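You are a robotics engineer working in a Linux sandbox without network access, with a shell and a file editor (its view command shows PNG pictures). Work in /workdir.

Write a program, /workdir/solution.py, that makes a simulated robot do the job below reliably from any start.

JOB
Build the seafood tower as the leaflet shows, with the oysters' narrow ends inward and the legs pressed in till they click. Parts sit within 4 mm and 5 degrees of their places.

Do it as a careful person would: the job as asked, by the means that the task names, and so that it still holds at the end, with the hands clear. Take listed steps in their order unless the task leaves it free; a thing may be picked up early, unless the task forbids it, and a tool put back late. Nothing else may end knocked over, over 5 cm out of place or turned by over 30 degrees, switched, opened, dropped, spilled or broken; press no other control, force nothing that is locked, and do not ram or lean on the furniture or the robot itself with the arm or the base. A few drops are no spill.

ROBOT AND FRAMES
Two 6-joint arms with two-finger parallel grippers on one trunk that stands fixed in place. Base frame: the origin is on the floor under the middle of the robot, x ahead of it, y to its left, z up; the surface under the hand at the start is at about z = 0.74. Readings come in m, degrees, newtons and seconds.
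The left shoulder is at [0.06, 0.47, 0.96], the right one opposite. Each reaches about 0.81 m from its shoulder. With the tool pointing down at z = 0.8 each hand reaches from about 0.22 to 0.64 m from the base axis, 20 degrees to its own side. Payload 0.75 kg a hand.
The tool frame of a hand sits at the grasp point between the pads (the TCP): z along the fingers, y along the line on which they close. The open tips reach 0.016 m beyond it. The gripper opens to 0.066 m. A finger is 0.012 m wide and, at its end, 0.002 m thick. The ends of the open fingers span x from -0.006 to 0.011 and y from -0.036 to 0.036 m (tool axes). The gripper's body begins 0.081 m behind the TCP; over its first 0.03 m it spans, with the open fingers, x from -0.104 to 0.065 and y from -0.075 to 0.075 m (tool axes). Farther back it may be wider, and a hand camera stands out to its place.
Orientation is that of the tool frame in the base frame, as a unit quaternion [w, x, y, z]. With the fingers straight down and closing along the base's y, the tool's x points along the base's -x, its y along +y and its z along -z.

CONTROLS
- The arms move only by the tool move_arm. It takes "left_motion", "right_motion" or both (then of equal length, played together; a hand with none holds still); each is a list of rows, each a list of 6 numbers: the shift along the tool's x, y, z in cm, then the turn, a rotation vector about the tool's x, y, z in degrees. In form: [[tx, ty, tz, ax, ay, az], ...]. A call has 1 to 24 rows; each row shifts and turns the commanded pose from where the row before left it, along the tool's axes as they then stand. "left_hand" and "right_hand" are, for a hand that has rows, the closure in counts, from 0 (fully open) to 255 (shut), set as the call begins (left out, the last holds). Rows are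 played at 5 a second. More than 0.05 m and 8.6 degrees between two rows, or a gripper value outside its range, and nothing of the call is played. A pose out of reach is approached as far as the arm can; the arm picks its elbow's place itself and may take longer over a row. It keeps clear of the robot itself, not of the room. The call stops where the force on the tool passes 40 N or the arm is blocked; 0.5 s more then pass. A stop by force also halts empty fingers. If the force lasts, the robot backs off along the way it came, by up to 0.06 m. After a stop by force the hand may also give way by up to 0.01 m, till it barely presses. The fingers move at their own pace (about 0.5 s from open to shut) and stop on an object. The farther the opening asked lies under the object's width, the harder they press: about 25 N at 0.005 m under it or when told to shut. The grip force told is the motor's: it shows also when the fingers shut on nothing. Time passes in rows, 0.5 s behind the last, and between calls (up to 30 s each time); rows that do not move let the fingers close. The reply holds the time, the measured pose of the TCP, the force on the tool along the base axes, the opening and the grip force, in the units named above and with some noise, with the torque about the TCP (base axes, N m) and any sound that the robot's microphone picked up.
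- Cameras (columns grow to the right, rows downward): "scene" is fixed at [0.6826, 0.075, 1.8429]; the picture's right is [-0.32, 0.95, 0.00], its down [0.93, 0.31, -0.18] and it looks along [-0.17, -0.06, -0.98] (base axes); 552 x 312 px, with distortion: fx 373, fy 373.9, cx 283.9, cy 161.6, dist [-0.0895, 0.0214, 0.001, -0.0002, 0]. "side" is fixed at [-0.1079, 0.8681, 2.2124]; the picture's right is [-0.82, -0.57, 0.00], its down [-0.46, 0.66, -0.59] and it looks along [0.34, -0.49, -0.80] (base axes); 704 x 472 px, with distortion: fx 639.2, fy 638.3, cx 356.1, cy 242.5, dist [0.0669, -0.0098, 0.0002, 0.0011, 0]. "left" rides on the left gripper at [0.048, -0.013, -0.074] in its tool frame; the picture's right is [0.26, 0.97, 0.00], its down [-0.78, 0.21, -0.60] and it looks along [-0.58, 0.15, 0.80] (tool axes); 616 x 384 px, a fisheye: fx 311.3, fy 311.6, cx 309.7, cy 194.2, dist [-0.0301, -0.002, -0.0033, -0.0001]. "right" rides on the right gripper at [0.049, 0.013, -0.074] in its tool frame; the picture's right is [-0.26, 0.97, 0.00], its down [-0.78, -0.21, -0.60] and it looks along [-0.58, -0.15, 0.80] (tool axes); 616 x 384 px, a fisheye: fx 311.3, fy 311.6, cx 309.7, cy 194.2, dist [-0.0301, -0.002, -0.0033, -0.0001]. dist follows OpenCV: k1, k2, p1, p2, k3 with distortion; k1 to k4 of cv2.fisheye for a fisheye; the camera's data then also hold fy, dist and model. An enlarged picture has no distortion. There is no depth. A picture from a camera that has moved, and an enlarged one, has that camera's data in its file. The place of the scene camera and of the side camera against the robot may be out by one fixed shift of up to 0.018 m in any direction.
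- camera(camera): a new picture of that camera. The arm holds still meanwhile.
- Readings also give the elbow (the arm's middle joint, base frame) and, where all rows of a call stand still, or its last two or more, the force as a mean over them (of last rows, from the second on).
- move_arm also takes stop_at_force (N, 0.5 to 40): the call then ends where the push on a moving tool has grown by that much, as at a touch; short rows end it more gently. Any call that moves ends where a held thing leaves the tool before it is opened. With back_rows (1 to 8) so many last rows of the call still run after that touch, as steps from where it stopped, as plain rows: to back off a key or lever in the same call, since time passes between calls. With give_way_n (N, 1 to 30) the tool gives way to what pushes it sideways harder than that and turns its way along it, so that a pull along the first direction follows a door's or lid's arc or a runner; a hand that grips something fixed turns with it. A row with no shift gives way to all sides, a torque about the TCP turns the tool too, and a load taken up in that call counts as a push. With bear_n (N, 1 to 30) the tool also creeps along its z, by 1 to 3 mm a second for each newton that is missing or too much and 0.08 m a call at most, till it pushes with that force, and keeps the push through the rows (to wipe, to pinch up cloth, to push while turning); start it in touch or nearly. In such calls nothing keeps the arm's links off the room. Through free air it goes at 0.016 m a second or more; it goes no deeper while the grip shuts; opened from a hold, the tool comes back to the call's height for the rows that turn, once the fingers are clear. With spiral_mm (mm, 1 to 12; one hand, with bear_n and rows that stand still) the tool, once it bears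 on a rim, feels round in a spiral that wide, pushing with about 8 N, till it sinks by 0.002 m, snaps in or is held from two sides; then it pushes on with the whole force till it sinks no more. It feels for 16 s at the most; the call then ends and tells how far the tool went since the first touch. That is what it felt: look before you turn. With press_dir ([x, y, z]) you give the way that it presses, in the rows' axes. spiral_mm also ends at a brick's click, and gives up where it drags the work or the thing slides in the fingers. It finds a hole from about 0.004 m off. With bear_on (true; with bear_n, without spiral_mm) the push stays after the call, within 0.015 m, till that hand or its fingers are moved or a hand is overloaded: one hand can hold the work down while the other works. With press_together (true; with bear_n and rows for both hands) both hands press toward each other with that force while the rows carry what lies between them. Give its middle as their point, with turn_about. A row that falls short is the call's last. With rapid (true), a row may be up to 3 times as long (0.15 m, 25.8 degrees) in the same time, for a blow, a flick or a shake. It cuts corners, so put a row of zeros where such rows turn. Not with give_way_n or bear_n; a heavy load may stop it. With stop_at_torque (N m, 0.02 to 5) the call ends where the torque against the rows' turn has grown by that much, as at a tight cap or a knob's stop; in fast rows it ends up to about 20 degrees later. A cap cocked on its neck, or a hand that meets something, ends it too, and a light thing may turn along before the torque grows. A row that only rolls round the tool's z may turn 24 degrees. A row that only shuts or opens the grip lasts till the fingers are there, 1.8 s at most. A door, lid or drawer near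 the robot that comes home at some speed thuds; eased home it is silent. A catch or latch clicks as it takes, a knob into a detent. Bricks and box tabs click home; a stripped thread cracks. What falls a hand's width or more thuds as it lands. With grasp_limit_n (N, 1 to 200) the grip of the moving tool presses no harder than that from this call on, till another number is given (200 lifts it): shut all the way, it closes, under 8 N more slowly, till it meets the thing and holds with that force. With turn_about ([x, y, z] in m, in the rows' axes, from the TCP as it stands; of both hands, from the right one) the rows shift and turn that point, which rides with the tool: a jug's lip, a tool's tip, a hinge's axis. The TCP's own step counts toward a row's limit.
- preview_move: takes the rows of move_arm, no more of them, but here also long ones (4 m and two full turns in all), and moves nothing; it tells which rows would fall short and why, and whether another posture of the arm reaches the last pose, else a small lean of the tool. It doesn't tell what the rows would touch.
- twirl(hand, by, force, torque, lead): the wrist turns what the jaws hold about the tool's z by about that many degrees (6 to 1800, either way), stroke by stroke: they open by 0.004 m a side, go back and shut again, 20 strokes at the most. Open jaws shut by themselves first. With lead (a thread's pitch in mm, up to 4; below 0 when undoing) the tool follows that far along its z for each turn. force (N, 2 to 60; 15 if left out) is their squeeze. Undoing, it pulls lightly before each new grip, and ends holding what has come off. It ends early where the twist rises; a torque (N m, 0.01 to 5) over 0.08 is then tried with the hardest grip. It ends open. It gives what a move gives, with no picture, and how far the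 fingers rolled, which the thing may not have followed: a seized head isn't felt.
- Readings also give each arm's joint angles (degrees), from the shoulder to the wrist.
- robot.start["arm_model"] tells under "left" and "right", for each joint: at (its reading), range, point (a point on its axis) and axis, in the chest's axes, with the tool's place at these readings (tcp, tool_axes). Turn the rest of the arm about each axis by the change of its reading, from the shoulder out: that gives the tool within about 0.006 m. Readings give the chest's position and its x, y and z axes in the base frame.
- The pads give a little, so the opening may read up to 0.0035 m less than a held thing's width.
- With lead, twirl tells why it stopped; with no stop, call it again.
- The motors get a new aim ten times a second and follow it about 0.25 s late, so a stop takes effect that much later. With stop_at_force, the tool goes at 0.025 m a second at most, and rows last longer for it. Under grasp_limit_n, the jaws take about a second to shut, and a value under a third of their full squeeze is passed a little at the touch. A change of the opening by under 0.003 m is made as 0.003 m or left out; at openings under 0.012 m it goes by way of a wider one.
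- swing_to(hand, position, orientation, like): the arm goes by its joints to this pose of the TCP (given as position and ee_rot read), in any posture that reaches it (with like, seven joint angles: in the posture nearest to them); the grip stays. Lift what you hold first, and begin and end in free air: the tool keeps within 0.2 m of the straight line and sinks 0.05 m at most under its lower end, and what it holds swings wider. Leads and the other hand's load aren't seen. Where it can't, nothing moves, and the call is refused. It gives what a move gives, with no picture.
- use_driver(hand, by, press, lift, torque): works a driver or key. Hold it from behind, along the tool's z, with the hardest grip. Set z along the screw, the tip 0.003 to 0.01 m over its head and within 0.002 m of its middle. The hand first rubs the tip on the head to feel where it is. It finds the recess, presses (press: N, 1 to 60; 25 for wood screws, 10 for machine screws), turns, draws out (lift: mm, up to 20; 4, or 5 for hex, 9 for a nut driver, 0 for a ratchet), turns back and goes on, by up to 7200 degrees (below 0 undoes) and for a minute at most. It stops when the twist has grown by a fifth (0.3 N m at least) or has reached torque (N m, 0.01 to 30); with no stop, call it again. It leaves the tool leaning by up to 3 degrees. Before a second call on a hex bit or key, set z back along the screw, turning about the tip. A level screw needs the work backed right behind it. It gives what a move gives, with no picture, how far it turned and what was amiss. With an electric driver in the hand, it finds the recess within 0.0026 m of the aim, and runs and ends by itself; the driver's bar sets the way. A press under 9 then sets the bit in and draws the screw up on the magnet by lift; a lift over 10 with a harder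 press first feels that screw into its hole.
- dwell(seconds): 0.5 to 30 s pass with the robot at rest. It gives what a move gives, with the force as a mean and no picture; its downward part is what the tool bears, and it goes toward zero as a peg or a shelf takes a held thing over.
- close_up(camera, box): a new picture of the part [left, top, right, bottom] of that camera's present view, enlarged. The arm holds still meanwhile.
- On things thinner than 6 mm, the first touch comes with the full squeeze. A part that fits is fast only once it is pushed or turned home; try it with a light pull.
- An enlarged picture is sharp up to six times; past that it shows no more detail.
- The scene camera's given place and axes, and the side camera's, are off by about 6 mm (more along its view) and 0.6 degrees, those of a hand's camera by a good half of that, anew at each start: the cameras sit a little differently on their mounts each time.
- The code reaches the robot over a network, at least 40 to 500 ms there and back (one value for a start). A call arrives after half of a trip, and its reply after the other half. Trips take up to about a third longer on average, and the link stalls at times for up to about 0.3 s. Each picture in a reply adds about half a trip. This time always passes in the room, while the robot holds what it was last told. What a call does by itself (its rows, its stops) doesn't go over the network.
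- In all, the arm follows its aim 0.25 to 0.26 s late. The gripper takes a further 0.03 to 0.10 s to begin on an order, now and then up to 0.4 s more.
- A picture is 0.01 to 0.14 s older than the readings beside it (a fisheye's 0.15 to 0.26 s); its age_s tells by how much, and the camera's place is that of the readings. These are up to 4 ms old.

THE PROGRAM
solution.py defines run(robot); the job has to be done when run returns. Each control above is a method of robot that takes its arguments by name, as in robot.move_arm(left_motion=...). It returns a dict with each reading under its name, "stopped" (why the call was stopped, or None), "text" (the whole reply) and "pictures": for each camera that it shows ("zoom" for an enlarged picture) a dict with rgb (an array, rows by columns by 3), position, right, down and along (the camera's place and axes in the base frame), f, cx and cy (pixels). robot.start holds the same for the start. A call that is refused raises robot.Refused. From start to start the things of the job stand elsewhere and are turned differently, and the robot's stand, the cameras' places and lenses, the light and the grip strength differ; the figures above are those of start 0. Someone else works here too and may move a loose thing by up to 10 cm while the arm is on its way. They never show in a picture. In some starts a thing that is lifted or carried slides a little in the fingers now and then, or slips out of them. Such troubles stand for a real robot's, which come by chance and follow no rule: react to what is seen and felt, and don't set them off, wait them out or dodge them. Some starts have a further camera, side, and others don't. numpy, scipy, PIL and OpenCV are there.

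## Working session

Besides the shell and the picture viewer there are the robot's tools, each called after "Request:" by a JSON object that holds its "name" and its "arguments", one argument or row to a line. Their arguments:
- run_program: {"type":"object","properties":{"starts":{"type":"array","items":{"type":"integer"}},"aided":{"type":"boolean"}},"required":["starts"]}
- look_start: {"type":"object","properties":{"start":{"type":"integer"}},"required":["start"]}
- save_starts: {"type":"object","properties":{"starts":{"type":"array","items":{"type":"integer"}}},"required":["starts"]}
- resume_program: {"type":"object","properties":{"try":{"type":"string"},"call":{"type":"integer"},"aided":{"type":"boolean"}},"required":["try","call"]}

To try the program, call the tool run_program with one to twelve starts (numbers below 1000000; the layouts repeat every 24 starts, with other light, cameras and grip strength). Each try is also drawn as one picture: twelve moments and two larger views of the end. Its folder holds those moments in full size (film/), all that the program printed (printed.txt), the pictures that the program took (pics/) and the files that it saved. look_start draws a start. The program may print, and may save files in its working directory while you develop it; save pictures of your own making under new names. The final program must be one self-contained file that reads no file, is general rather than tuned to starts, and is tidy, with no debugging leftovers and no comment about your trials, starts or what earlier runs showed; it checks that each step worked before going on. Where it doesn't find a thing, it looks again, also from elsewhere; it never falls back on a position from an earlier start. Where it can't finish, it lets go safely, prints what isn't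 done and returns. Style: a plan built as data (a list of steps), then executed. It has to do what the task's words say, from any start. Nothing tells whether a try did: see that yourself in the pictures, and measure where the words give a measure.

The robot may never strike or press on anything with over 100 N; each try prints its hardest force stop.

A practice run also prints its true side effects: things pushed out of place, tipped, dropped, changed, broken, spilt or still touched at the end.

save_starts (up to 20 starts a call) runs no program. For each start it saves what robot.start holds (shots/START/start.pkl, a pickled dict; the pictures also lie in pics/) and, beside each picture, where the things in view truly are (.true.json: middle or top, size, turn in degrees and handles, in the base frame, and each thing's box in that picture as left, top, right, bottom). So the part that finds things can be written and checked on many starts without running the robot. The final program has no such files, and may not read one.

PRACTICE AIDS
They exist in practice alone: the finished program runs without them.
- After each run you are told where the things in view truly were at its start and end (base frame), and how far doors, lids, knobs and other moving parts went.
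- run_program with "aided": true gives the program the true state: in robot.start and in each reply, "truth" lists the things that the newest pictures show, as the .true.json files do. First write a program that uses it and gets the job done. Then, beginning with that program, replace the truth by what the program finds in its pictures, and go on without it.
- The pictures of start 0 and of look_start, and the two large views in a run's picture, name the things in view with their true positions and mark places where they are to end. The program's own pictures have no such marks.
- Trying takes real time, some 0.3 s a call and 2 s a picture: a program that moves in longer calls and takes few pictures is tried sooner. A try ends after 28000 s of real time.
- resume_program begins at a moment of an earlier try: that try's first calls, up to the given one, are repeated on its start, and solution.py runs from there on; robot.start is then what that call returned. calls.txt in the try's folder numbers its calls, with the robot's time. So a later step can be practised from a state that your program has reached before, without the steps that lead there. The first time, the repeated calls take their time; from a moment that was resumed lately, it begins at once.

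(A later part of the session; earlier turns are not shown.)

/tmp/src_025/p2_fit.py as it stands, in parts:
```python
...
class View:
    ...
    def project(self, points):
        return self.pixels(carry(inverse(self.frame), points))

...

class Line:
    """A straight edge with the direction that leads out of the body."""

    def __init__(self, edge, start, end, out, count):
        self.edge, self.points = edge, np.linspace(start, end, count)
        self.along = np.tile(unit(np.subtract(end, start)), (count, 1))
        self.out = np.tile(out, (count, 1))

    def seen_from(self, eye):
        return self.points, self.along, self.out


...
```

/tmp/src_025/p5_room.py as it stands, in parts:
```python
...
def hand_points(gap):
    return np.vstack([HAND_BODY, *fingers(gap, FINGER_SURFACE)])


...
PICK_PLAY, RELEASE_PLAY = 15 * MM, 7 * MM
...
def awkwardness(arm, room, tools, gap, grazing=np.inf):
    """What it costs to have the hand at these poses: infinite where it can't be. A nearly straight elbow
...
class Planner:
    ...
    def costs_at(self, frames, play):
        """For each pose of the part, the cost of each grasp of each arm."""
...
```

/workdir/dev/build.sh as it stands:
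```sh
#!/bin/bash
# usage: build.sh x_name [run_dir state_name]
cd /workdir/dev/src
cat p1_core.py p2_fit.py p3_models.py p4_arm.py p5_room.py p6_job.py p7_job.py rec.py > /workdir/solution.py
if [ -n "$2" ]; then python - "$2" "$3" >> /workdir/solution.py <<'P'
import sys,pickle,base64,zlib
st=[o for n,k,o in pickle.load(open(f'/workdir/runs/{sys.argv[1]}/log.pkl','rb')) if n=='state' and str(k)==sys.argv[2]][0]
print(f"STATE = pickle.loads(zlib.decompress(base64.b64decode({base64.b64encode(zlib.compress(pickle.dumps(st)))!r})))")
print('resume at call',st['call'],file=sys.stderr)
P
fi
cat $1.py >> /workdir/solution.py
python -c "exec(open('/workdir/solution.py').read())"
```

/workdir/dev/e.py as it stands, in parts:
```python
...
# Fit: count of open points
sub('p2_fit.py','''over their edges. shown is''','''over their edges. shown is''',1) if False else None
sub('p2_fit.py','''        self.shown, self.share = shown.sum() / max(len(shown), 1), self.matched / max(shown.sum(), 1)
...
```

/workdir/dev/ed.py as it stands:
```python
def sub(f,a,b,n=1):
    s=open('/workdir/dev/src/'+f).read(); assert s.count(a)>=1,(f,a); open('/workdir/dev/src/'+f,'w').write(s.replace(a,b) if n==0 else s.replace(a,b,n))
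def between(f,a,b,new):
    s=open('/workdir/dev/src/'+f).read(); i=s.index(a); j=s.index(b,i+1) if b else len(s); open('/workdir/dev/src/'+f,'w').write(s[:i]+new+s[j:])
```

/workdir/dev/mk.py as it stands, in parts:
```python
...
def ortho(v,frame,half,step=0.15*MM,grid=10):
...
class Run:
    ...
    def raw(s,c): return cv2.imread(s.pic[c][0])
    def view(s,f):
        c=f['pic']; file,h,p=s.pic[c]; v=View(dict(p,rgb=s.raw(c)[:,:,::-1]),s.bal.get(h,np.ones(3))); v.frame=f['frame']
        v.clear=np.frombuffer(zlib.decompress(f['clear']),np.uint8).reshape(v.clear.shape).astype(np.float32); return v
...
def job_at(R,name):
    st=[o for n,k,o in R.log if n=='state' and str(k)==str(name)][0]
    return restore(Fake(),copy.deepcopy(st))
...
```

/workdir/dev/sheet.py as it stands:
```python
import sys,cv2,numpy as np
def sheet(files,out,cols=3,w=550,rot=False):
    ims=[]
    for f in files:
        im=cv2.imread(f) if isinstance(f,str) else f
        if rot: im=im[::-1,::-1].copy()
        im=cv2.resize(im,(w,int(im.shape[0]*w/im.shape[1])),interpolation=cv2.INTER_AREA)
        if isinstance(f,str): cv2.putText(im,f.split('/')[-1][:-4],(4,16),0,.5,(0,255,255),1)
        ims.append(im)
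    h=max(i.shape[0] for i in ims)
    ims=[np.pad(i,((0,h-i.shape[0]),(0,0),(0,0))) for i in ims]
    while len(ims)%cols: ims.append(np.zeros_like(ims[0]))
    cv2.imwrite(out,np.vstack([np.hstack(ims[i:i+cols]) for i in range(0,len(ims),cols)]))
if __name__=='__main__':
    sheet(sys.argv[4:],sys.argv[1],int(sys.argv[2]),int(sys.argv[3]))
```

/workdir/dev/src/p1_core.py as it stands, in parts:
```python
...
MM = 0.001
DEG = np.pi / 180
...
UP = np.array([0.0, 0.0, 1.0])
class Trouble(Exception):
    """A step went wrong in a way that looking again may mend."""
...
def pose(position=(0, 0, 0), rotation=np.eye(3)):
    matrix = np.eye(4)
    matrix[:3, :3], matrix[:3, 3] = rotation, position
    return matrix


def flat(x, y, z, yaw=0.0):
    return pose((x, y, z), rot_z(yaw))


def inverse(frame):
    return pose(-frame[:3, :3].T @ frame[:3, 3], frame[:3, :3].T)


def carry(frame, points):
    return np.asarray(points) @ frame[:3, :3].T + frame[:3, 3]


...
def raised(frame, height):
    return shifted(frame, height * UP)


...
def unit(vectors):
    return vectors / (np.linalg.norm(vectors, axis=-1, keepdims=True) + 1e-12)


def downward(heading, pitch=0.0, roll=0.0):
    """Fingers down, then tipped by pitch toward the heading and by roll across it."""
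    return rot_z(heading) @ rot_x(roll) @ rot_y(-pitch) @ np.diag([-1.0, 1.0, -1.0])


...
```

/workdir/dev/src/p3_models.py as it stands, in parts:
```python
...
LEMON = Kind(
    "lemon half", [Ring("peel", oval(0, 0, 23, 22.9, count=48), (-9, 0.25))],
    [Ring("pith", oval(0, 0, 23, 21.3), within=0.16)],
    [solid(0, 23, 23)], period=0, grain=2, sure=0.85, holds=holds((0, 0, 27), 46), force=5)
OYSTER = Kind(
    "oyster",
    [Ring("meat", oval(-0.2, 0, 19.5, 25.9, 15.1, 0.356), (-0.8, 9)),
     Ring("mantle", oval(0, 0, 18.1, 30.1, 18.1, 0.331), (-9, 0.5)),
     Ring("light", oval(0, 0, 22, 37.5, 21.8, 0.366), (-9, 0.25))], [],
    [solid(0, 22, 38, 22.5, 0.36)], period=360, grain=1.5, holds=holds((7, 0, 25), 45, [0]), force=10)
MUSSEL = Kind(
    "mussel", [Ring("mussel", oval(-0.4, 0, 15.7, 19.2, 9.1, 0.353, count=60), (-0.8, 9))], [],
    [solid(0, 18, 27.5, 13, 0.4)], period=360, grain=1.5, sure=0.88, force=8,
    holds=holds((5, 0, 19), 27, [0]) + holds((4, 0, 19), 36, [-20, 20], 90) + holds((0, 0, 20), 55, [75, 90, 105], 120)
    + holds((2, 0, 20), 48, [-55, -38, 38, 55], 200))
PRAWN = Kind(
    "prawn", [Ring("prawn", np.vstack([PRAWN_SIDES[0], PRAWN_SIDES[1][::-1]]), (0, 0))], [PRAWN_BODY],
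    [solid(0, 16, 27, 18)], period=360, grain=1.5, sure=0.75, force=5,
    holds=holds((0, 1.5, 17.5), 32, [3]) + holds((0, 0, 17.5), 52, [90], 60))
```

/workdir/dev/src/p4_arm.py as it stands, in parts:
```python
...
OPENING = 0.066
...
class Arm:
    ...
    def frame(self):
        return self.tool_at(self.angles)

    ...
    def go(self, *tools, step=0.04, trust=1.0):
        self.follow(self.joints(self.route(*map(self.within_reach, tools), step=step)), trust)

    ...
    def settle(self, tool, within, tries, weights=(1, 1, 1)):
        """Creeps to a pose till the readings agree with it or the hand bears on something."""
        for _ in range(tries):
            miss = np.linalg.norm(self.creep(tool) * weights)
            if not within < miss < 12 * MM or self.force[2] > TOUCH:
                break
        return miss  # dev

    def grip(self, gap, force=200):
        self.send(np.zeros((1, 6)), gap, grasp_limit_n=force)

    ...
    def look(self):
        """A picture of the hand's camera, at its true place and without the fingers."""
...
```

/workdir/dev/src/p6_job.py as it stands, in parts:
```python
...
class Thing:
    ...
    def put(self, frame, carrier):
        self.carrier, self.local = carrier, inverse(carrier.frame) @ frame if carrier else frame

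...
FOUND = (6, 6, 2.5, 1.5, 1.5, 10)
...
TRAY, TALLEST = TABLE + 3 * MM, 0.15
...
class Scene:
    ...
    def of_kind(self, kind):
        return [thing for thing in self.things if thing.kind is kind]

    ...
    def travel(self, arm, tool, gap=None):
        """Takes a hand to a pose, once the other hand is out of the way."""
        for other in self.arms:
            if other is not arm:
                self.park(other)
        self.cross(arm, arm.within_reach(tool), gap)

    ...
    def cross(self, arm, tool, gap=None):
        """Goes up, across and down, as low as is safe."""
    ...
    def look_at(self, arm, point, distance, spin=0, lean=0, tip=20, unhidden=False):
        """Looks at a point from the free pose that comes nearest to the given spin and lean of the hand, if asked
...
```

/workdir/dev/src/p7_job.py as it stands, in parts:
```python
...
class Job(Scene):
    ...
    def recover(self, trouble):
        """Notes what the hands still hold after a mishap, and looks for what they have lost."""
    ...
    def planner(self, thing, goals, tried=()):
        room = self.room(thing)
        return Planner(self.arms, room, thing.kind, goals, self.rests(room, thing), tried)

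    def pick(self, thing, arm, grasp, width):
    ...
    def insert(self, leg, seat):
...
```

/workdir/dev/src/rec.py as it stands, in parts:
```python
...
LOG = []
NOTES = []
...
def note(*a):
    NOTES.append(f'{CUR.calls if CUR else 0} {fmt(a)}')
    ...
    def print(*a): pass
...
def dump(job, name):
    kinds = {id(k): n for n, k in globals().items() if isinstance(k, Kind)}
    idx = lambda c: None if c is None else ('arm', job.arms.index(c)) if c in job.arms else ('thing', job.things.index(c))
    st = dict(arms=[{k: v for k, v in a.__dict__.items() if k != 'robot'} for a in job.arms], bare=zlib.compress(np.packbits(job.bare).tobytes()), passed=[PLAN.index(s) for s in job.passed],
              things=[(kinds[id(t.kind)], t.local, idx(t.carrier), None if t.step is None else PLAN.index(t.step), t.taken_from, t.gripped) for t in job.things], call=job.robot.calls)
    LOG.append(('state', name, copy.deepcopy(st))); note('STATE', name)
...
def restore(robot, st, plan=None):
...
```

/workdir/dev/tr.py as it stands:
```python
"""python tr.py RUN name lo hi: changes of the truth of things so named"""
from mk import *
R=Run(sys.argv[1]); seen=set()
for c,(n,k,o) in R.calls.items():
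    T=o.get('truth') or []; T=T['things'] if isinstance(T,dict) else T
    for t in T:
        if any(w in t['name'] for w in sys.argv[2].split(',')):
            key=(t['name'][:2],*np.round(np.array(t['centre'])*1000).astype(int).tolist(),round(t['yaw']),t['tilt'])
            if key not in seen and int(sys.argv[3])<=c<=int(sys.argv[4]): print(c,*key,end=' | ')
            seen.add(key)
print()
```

View /workdir/viz/a.png

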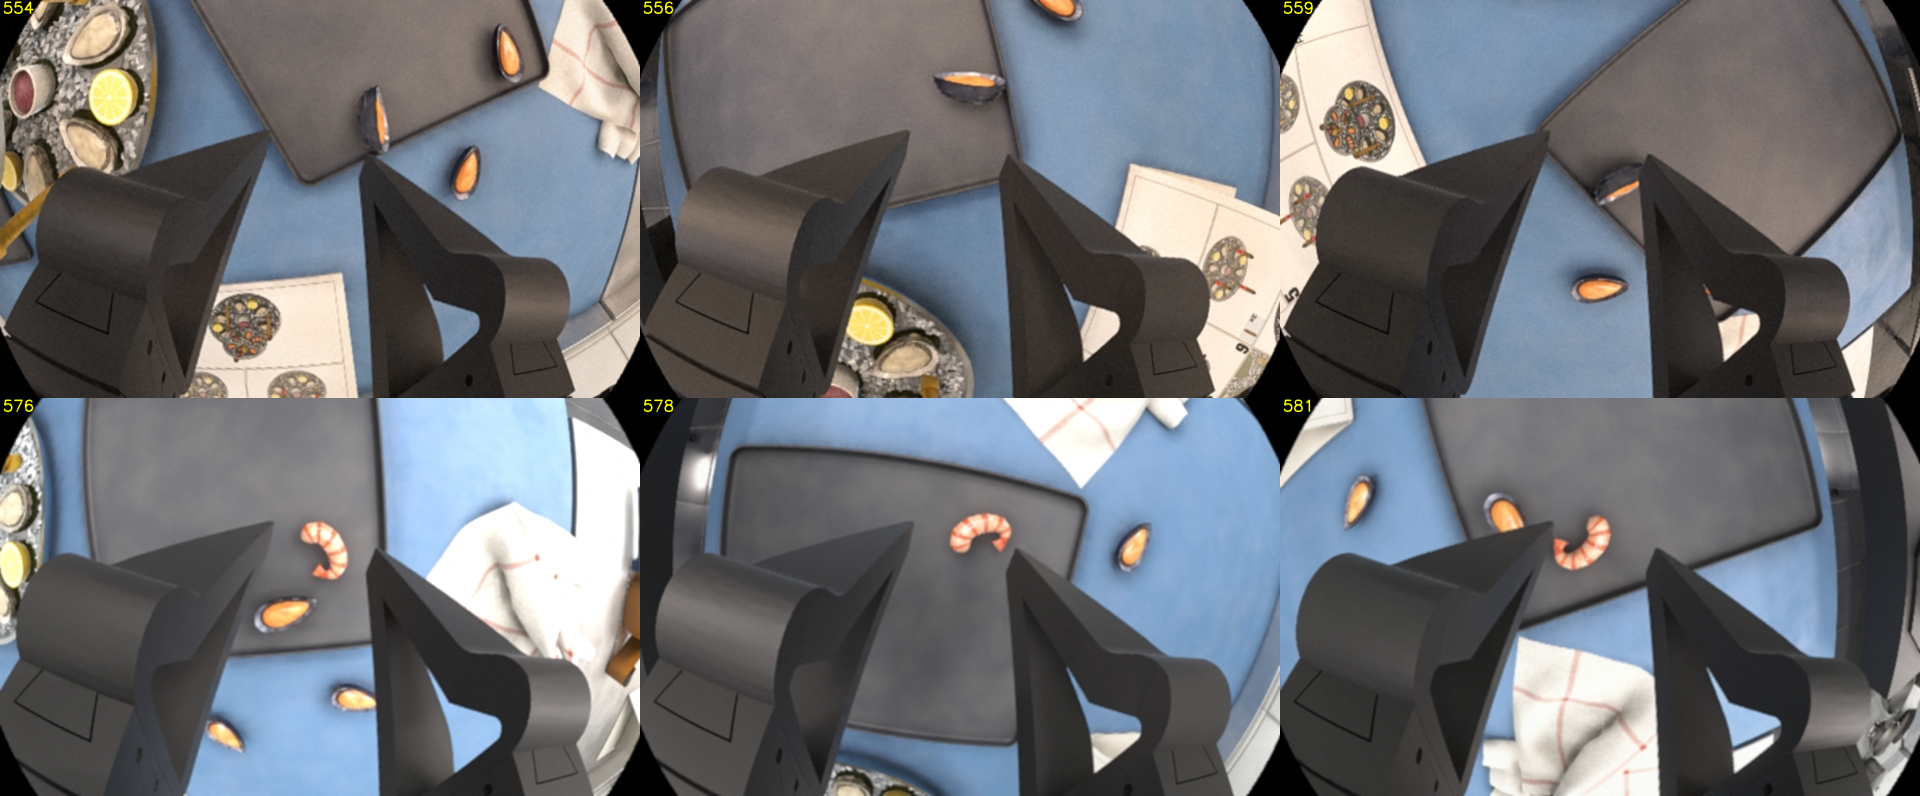

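```bash
cd /workdir/dev; export OMP_NUM_THREADS=1; python - <<'E'
from ed import *
s=open('src/p5_room.py').read()
s+='''
    def righting(self, start):
        """The arm, grasp and width with which to take up a part that lies wrong, and the pose in which to let go
        of it, so that it topples the right way up. A small tilt and a short fall are best."""
        taking = self.costs_at([start], PICK_PLAY)[0]
        ways = []
        for way in np.flatnonzero(np.isfinite(taking)):
            grasp = self.grasps[way % len(self.grasps)]
            for pitch in np.arange(-80, 101, 5) * DEG:
                rotation = downward(0, pitch)
                up = rotation @ grasp[:3, :3].T @ self.kind.up
                under = -(carry(inverse(grasp), self.kind.solids[0]) @ rotation[2]).min()
                height = max(under + 3 * MM, 7 * MM - (hand_points(OPENING) @ rotation[2]).min())
                tilt = np.arccos(min(up[2], 1)) / DEG
                if tilt < 72:
                    cost = taking[way] / 2 + 0.02 * max(tilt - TILT, 0) ** 2 + FALL * (height - under) / MM + 0.1 * tilt
                    ways.append((cost, way, pose([10 * MM * up[0], 0, height], rotation)))
        best = np.inf, None, None
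        for cost, way, release in sorted(ways, key=lambda way: way[0]):
            if cost < best[0]:
                tools = self.rests @ release
                costs = cost + awkwardness(self.arms[way // len(self.grasps)], self.room, tools, OPENING)
                best = min(best, (costs.min(), way, tools[costs.argmin()]), key=lambda way: way[0])
        if np.isinf(best[0]):
            raise Trouble(f"there is no way to turn the {self.kind.name}")
        hand, choice = divmod(best[1], len(self.grasps))
        note("plan", "right", self.kind.name, self.arms[hand].hand, round(np.arcsin(self.grasps[choice][2, 0]) / DEG), np.arctan2(-best[2][2, 0], -best[2][2, 2]) / DEG, "tilt", np.arccos(min(1, (best[2][:3, :3] @ self.grasps[choice][:3, :3].T @ self.kind.up)[2])) / DEG, best[2][:3, 3] / MM, taking[best[1]], best[0])  # dev
        return self.arms[hand], self.grasps[choice], self.widths[choice], best[2]
TILT, FALL = 15, 1.0
'''
open('src/p5_room.py','w').write(s)
E
cat > t_r.py <<'E'
from mk import *
import time
job=job_at(Run('026_start57'),'ready')
for k in (OYSTER,LEMON,PRAWN,MUSSEL):
    k.up=-UP
    for th in job.of_kind(k)[:3]:
        t0=time.time()
        try: job.planner(th,[th.frame]).righting(th.frame); print(th.frame[:2,3],NOTES[-1],round(time.time()-t0,1))
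        except Trouble as e: print(th.frame[:2,3],e)
E
python t_r.py; python tr.py 025_start55 mussel 660 700; python - <<'E'
import sys; sys.path.insert(0,'/workdir/dev')
from mk import *
R=Run('025_start55'); T=[o for n,k,o in R.log if n=='state' and k=='truth'][0]['truth']; T=T['things'] if isinstance(T,dict) else T
print([t for t in T if t['name']=='mussel'])
R=Run('026_start56'); T=[o for n,k,o in R.log if n=='state' and k=='truth'][0]['truth']; T=T['things'] if isinstance(T,dict) else T
print([t for t in T if t['name']=='prawn'])
E
grep -n "STATE" ../runs/026_start57/notes.txt | tail -9 | tr '\n' ' '
```

```text
[0.28 0.32] 0 plan right oyster left 42 75.00 tilt 62.50 [576.44  62.32 791.39] 24.44 66.59 0.2
[0.39 0.26] 0 plan right oyster left 45 75.00 tilt 60.00 [576.33  62.5  791.01] 27.00 63.03 0.4
[0.3  0.24] 0 plan right oyster left 42 75.00 tilt 62.50 [576.44  62.32 791.39] 24.44 66.59 0.2
[ 0.29 -0.41] 0 plan right lemon half right 42 95.00 tilt 42.50 [232.62 123.85 820.72] 24.44 112.62 0.5
[ 0.29 -0.35] 0 plan right lemon half right 45 95.00 tilt 40.00 [232.79 123.57 820.72] 27.00 112.15 0.6
[ 0.3  -0.28] 0 plan right lemon half right 42 75.00 tilt 62.50 [ 302.57 -288.57  795.72] 24.44 93.08 0.6
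[0.49 0.19] 0 plan right prawn left 40 75.00 tilt 65.00 [562.35  55.25 791.01] 34.43 98.39 0.3
[0.47 0.27] 0 plan right prawn left 38 75.00 tilt 67.50 [562.39  55.08 791.01] 19.69 95.96 0.3
[0.45 0.35] 0 plan right prawn left 45 75.00 tilt 60.00 [446.35 346.57 794.35] 27.00 85.22 0.3
[0.55 0.2 ] 0 plan right mussel left 38 95.00 tilt 47.50 [552.76 195.11 824.65] 19.69 97.77 0.5
[0.62 0.31] 0 plan right mussel left 32 95.00 tilt 52.50 [628.08 310.76 824.42] 25.42 107.01 0.5
[0.52 0.36] 0 plan right mussel left 40 80.00 tilt 60.00 [516.98 356.04 803.39] 33.15 91.62 0.7
671 mu 520 277 753 6 1 | 673 mu 522 277 783 6 1 | 675 mu 451 269 756 5 83 | 693 mu 666 334 781 -21 1 | 695 mu 559 107 957 -41 0 | 696 mu 464 -85 902 -58 1 | 698 mu 463 -83 936 -58 1 | 700 mu 461 -88 909 -58 7 | 
[{'name': 'mussel', 'centre': [0.463, -0.087, 0.892], 'size': [0.055, 0.027, 0.018], 'yaw': -56.0, 'tilt': 0, 'foot_top_z': [0.883, 0.901]}, {'name': 'mussel', 'centre': [0.451, 0.269, 0.756], 'size': [0.055, 0.027, 0.018], 'yaw': 5.0, 'tilt': 83, 'foot_top_z': [0.734, 0.777]}]
[{'name': 'prawn', 'centre': [0.47, 0.355, 0.75], 'size': [0.052, 0.034, 0.016], 'yaw': -155.0, 'tilt': 172, 'foot_top_z': [0.738, 0.762]}, {'name': 'prawn', 'centre': [0.368, -0.098, 0.892], 'size': [0.052, 0.034, 0.016], 'yaw': -118.0, 'tilt': 0, 'foot_top_z': [0.883, 0.9]}]
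572:513 STATE 513 590:534 STATE 534 599:539 STATE 539 632:617 STATE 617 652:642 STATE 642 670:662 STATE 662 694:720 STATE 720 718:779 STATE 779 742:838 STATE 838 
```

```bash
cd /workdir/dev; cat > src/x_tip.py <<'E'
def main(robot):
    job = restore(robot, STATE)
    truth = lambda: robot.r.camera(camera='scene')['truth']
    T = truth(); T = T['things'] if isinstance(T, dict) else T
    todo = []
    for kind, n in ((PRAWN, 2), (MUSSEL, 2), (OYSTER, 3), (LEMON, 2)):
        kind.up = -UP
        todo += [t for t in job.of_kind(kind) if any(x['name'] == kind.name and np.hypot(*(t.frame[:2, 3] - x['centre'][:2])) < .02 for x in T)][:n]
    for thing in todo:
        try:
            planner = job.planner(thing, [thing.frame])
            arm, grasp, width, release = planner.righting(thing.frame)
            job.pick(thing, arm, grasp, width)
            job.travel(arm, raised(release, 0.02)); arm.settle(release, 3 * MM, 2)
            note('release', (arm.frame - release)[:3, 3] / MM, arm.force)
            arm.look(); arm.grip(OPENING); thing.put(flat(*release[:2, 3], TRAY), None)
            arm.go(raised(arm.frame, 0.04))
            o = robot.dwell(seconds=1); point = thing.frame[:3, 3]
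            for d, s, l in ((0.27, 0, 0), (0.16, 0, 0), (0.16, 90, 0), (0.15, -90, 15)):
                v = job.look_at(arm, point, d, s, l); LOG.append(('fit', dict(n=0, frame=v.frame, hidden=[], kind=thing.kind.name, guess=thing.frame, slack=FOUND, reach=0, out=thing.frame, share=0, matched=0, clear=zlib.compress(v.clear.astype(np.uint8).tobytes(), 1)), None))
            T = truth(); T = T['things'] if isinstance(T, dict) else T
            t = min((x for x in T if x['name'] == thing.kind.name), key=lambda x: np.hypot(*(point[:2] - x['centre'][:2])))
            builtins.print(robot.calls, [n for n in NOTES if 'plan' in n][-1], '->', t['centre'], t['yaw'], t['tilt'], arm.sounds); arm.sounds = ''
            thing.put(flat(*t['centre'][:2], TRAY, t['yaw'] * DEG), None); dump(job, robot.calls)
        except Trouble as e:
            builtins.print(thing.kind.name, e); job.recover(e)
E
./build.sh x_tip 026_start57 ready
```

```text
resume at call 52
```

Request:
{"name": "resume_program", "arguments": {
  "try": "026_start57",
  "call": 52,
  "aided": true
}}

```text
start 57: the program ran to its end; ended at 718 s after 231 calls; force stops 0; side effects: none; picture: runs/027_start57/film.png
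truly, at the start (base frame, m): large ice platter middle [0.398, -0.05, 0.76], turned -90.0 degrees; oyster middle [0.276, 0.323, 0.755], turned 17.0 degrees; oyster middle [0.293, 0.242, 0.755], turned 5.0 degrees; oyster middle [0.311, 0.16, 0.755], turned 15.0 degrees; oyster middle [0.366, 0.342, 0.755], turned 8.0 degrees; oyster middle [0.383, 0.261, 0.755], turned 20.0 degrees; oyster middle [0.401, 0.18, 0.755], turned 9.0 degrees; lemon half middle [0.295, -0.274, 0.755], turned -94.0 degrees; lemon half middle [0.291, -0.34, 0.755], turned -94.0 degrees; lemon half middle [0.287, -0.405, 0.755], turned -94.0 degrees; sauce pot middle [0.282, -0.471, 0.761], turned -94.0 degrees; small ice dish middle [0.46, -0.353, 0.777], turned -94.0 degrees; prawn middle [0.443, 0.361, 0.753], turned 18.0 degrees; mussel middle [0.509, 0.372, 0.753], turned 6.0 degrees; prawn middle [0.461, 0.279, 0.753], turned 7.0 degrees; mussel middle [0.614, 0.318, 0.749], turned -23.0 degrees
truly, at the end (base frame, m): large ice platter middle [0.398, -0.05, 0.76], turned -90.0 degrees; oyster middle [0.645, 0.223, 0.751], turned 151.0 degrees; oyster middle [0.292, 0.238, 0.755], turned 114.0 degrees; oyster middle [0.311, 0.16, 0.755], turned 15.0 degrees; oyster middle [0.366, 0.342, 0.755], turned 8.0 degrees; oyster middle [0.378, 0.259, 0.755], turned 31.0 degrees; oyster middle [0.401, 0.18, 0.755], turned 9.0 degrees; lemon half middle [0.295, -0.274, 0.755], turned -94.0 degrees; lemon half middle [0.26, -0.376, 0.76], turned 25.0 degrees; lemon half middle [0.288, -0.408, 0.755], turned -92.0 degrees; sauce pot middle [0.282, -0.471, 0.761], turned -94.0 degrees; small ice dish middle [0.46, -0.353, 0.777], turned -94.0 degrees; prawn middle [0.438, 0.363, 0.751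], turned 68.0 degrees; mussel middle [0.508, 0.271, 0.754], turned -129.0 degrees; prawn middle [0.549, 0.075, 0.746], turned 121.0 degrees; mussel middle [0.6, 0.317, 0.749], turned 13.0 degrees
80 52 plan right prawn left 38 75.00 tilt 67.50 [562.39  55.08 791.01] 19.69 95.96 -> [0.549, 0.075, 0.746] 121.0 172 
107 80 plan right prawn left 45 75.00 tilt 60.00 [446.35 346.57 794.35] 27.00 85.22 -> [0.438, 0.363, 0.751] 68.0 172 
136 107 plan right mussel left 32 95.00 tilt 52.50 [628.08 310.76 824.42] 25.42 107.01 -> [0.6, 0.317, 0.749] 13.0 180 
165 136 plan right mussel left 40 80.00 tilt 60.00 [523.1  370.83 803.39] 33.15 91.62 -> [0.6, 0.317, 0.749] 13.0 180 
192 165 plan right oyster left 42 75.00 tilt 62.50 [662.27 201.73 791.39] 24.44 66.97 -> [0.645, 0.223, 0.751] 151.0 180 
220 192 plan right oyster left 45 75.00 tilt 60.00 [384.26 250.78 794.17] 27.00 63.03 -> [0.378, 0.259, 0.755] 31.0 180 
oyster the left arm would meet the robot's body
lemon half there is no way to turn the lemon half
275 246 plan right lemon half right -45 -65.00 tilt 70.00 [ 288.92 -354.7   814.98] 27.00 139.79 -> [0.26, -0.376, 0.76] 25.0 40
```

```bash
cd /workdir/dev; export OMP_NUM_THREADS=1; python nv.py 027_start57 52 300 | cut -c1-330; python - <<'E'
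from mk import *
R=Run('027_start57'); ims=[]
fs=[f for f in R.fits if f['reach']==0]
for i in range(0,len(fs),4):
    rel=max(p for p in R.pic if p<fs[i]['pic']); 
    im=cv2.resize(R.raw(rel)[40:340,150:450],(300,300)); ims.append(im)
    for f in fs[i:i+3]:
        v=R.view(f); u=v.project(f['guess'][:3,3]).astype(int); im=np.pad(R.raw(f['pic']),((100,100),(100,100),(0,0)))[u[1]:u[1]+200,u[0]:u[0]+200]
        im=cv2.resize(im,(300,300),interpolation=cv2.INTER_CUBIC); cv2.putText(im,str(f['pic']),(3,14),0,.5,(0,255,255),1); ims.append(im)
sheet(ims,'/workdir/viz/a.png',8,230)
E
```

```text
52 R prawn L 38 75 tilt 68 [562 55 791] 20 96 pr79 pick0.9 [0.9 0.3 0] -0.7 G31 pr90 H[0 0 -1] [0 1 -2] release[1.3 -0.1 2.6] [-1.4 1.4 1.3]
80 R prawn L 45 75 tilt 60 [446 347 794] 27 85 pr85 pick1.5 [-0.2 -0.8 1.3] -1.2 G32 pr93 H[-1 0 0] [0 1 0] release[0.7 0.8 -0.6] [-0.1 -0.5 -0.3]
107 R mussel L 32 95 tilt 52 [628 311 824] 25 107 mu100 pick1.2 [-1 -0.4 -0.7] 0 G26 mu100 H[3 0 -1] [0 -1 2] release[0.1 0.1 1] [-0.6 -0.2 -0.2]
136 R mussel L 40 80 tilt 60 [523 371 803] 33 92 mu100 >>left hand out of reach, approached as fa pick1.3 [0.1 0.4 -1.2] 1 G26 mu100 H[-1 0 -1] [0 -1 0] release[0.9 -1.5 1.6] [0.7 -1.2 -0.4]
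165 R oyster L 42 75 tilt 62 [662 202 791] 24 67 oy88 pick0.7 [0.2 0.2 0.7] 0.2 G44 oy88 H[-1 0 0] [1 1 0] release[0.4 0.6 0.9] [-0.5 0.1 -0.6]
192 R oyster L 45 75 tilt 60 [384 251 794] 27 63 oy85 pick0.3 [0.3 0.1 0] -1.7 G44 oy87 H[-2 1 0] [1 1 1] release[-0.3 -0.7 1] [0.4 0.2 -1.7]
220 R oyster L 45 75 tilt 60 [303 228 794] 27 73 oy84 pick1 [0.6 -0.5 0.7] -0.5 G44 oy84 H[-1 0 -1] [1 1 0] release[2.3 -0.9 -0.9] [0.9 0.2 -2.3] >>left hand out of reach, approached as fa
246 R lemon half R -45 -65 tilt 70 [289 -355 815] 27 140 le87 pick1 [0.9 0.3 -0.1] -1.2 G43 le42/15@257 H[1 0 0] [0 0 0] release[0.3 0.3 -0.6] [-0.7 1 -1.5] ENDreal 475.8 cpu 8.1
```

View /workdir/viz/a.png

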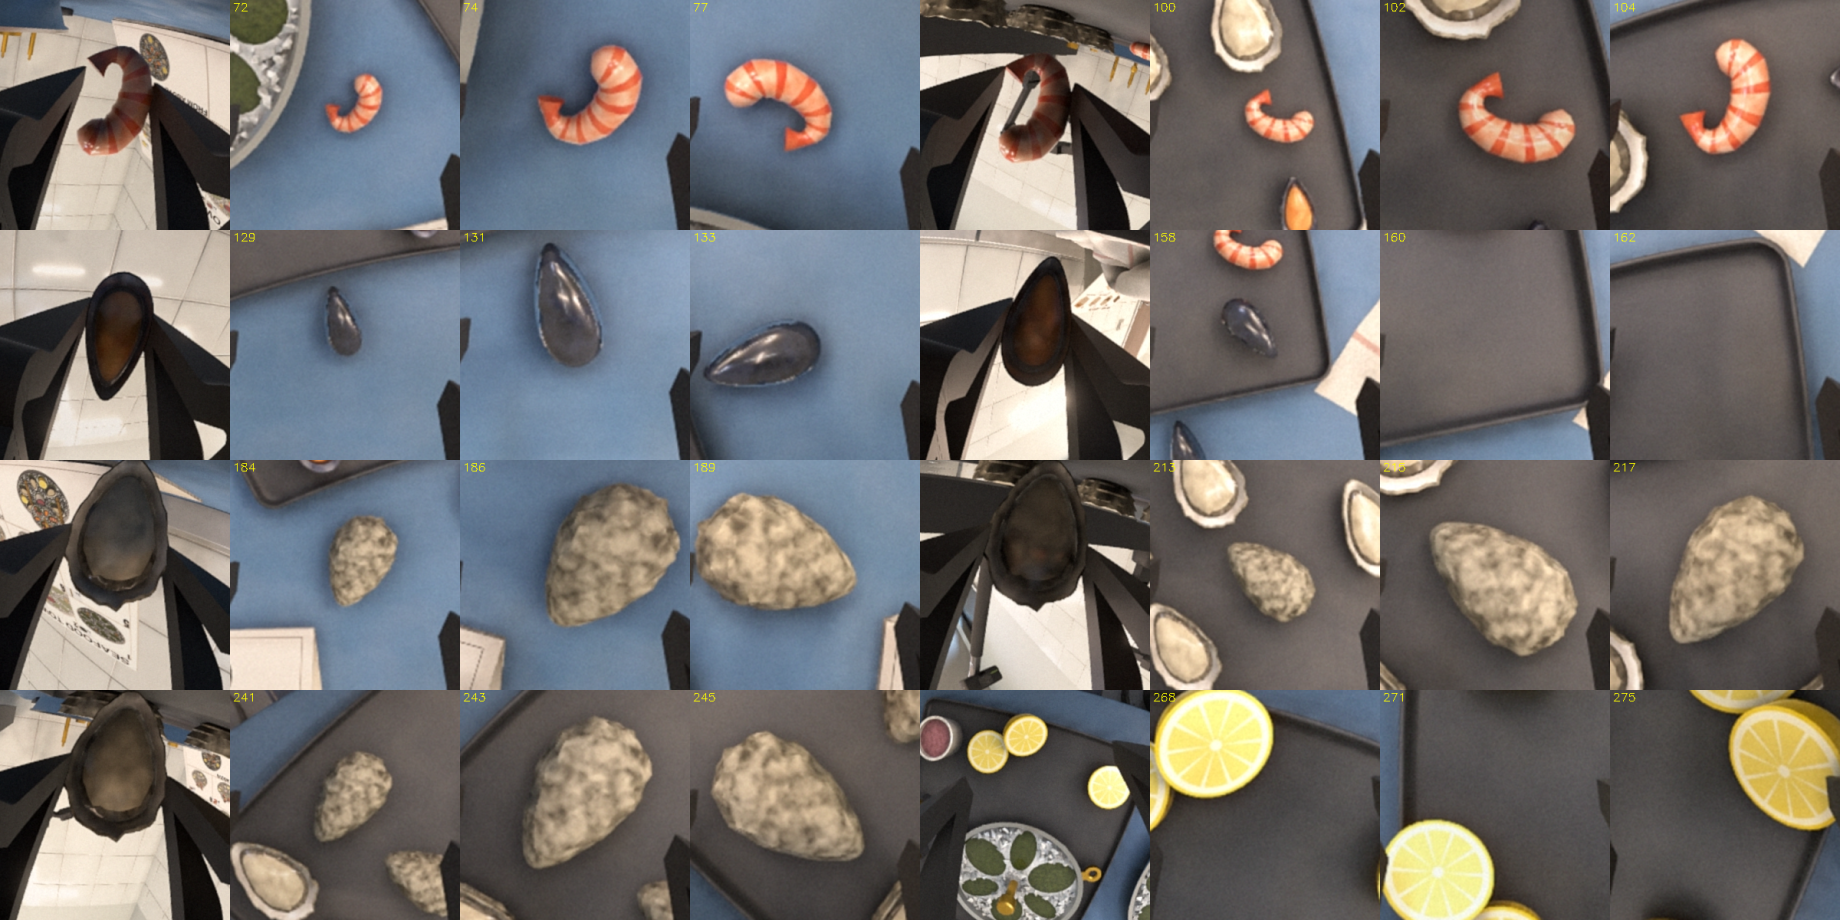

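```bash
cd /workdir/dev; export OMP_NUM_THREADS=1; python - <<'E'
from ed import *
sub('p2_fit.py','''class Line:''','''class Hull:
    """A convex body; its edge is its outline as the camera sees it."""

    def __init__(self, edge, body):
        self.edge, self.body = edge, body
        self.points, self.along, self.out = self.seen_from(9 * UP)

    def seen_from(self, eye):
        ahead = unit(self.body.mean(0) - eye)
        across = unit(np.cross(ahead, [1, 0.01, 0]))
        sight = (self.body - eye) / ((self.body - eye) @ ahead)[:, None]
        loop = cv2.convexHull((sight @ np.c_[across, np.cross(ahead, across)]).astype(np.float32), returnPoints=False)
        loop = np.r_[loop[:, 0], loop[0]]
        run = np.r_[0, np.cumsum(np.linalg.norm(np.diff(sight[loop], axis=0), axis=1))]
        points = np.stack([np.interp(np.arange(48) / 48 * run[-1], run, values) for values in self.body[loop].T], 1)
        along = unit(np.roll(points, -1, 0) - np.roll(points, 1, 0))
        return points, along, unit(np.cross(along, ahead))


class Line:''')
E
cat > t_up.py <<'E'
from mk import *
ims=[]
def views(r,lo,hi):
    R=Run(r); out={}
    for f in R.fits:
        if lo<=f['pic']<=hi and f['pic'] not in out: out[f['pic']]=R.view(f)
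    return out
for r,lo,hi,p in (('025_start55',676,690,(.451,.269,.756)),('025_start55',760,830,(.451,.269,.756)),('026_start57',552,620,(.535,.365,.756))):
    for c,v in views(r,lo,hi).items():
        u=v.project(np.array(p)); d=np.linalg.norm(v.frame[:3,3]-p)
        if 20<u[0]<596 and 20<u[1]<364 and v.clear[int(u[1]),int(u[0])]>0 and d<.36:
            im=ortho(v,flat(*p),.055,.00045,10); cv2.putText(im,f'{r[-2:]}:{c} {(v.frame[:3,3]-p)*100}'.replace('.',''),(3,12),0,.36,(0,255,255),1); ims.append(im)
sheet(ims[:14],'/workdir/viz/a.png',7,250)
E
python t_up.py
```

```text
(no output)
```

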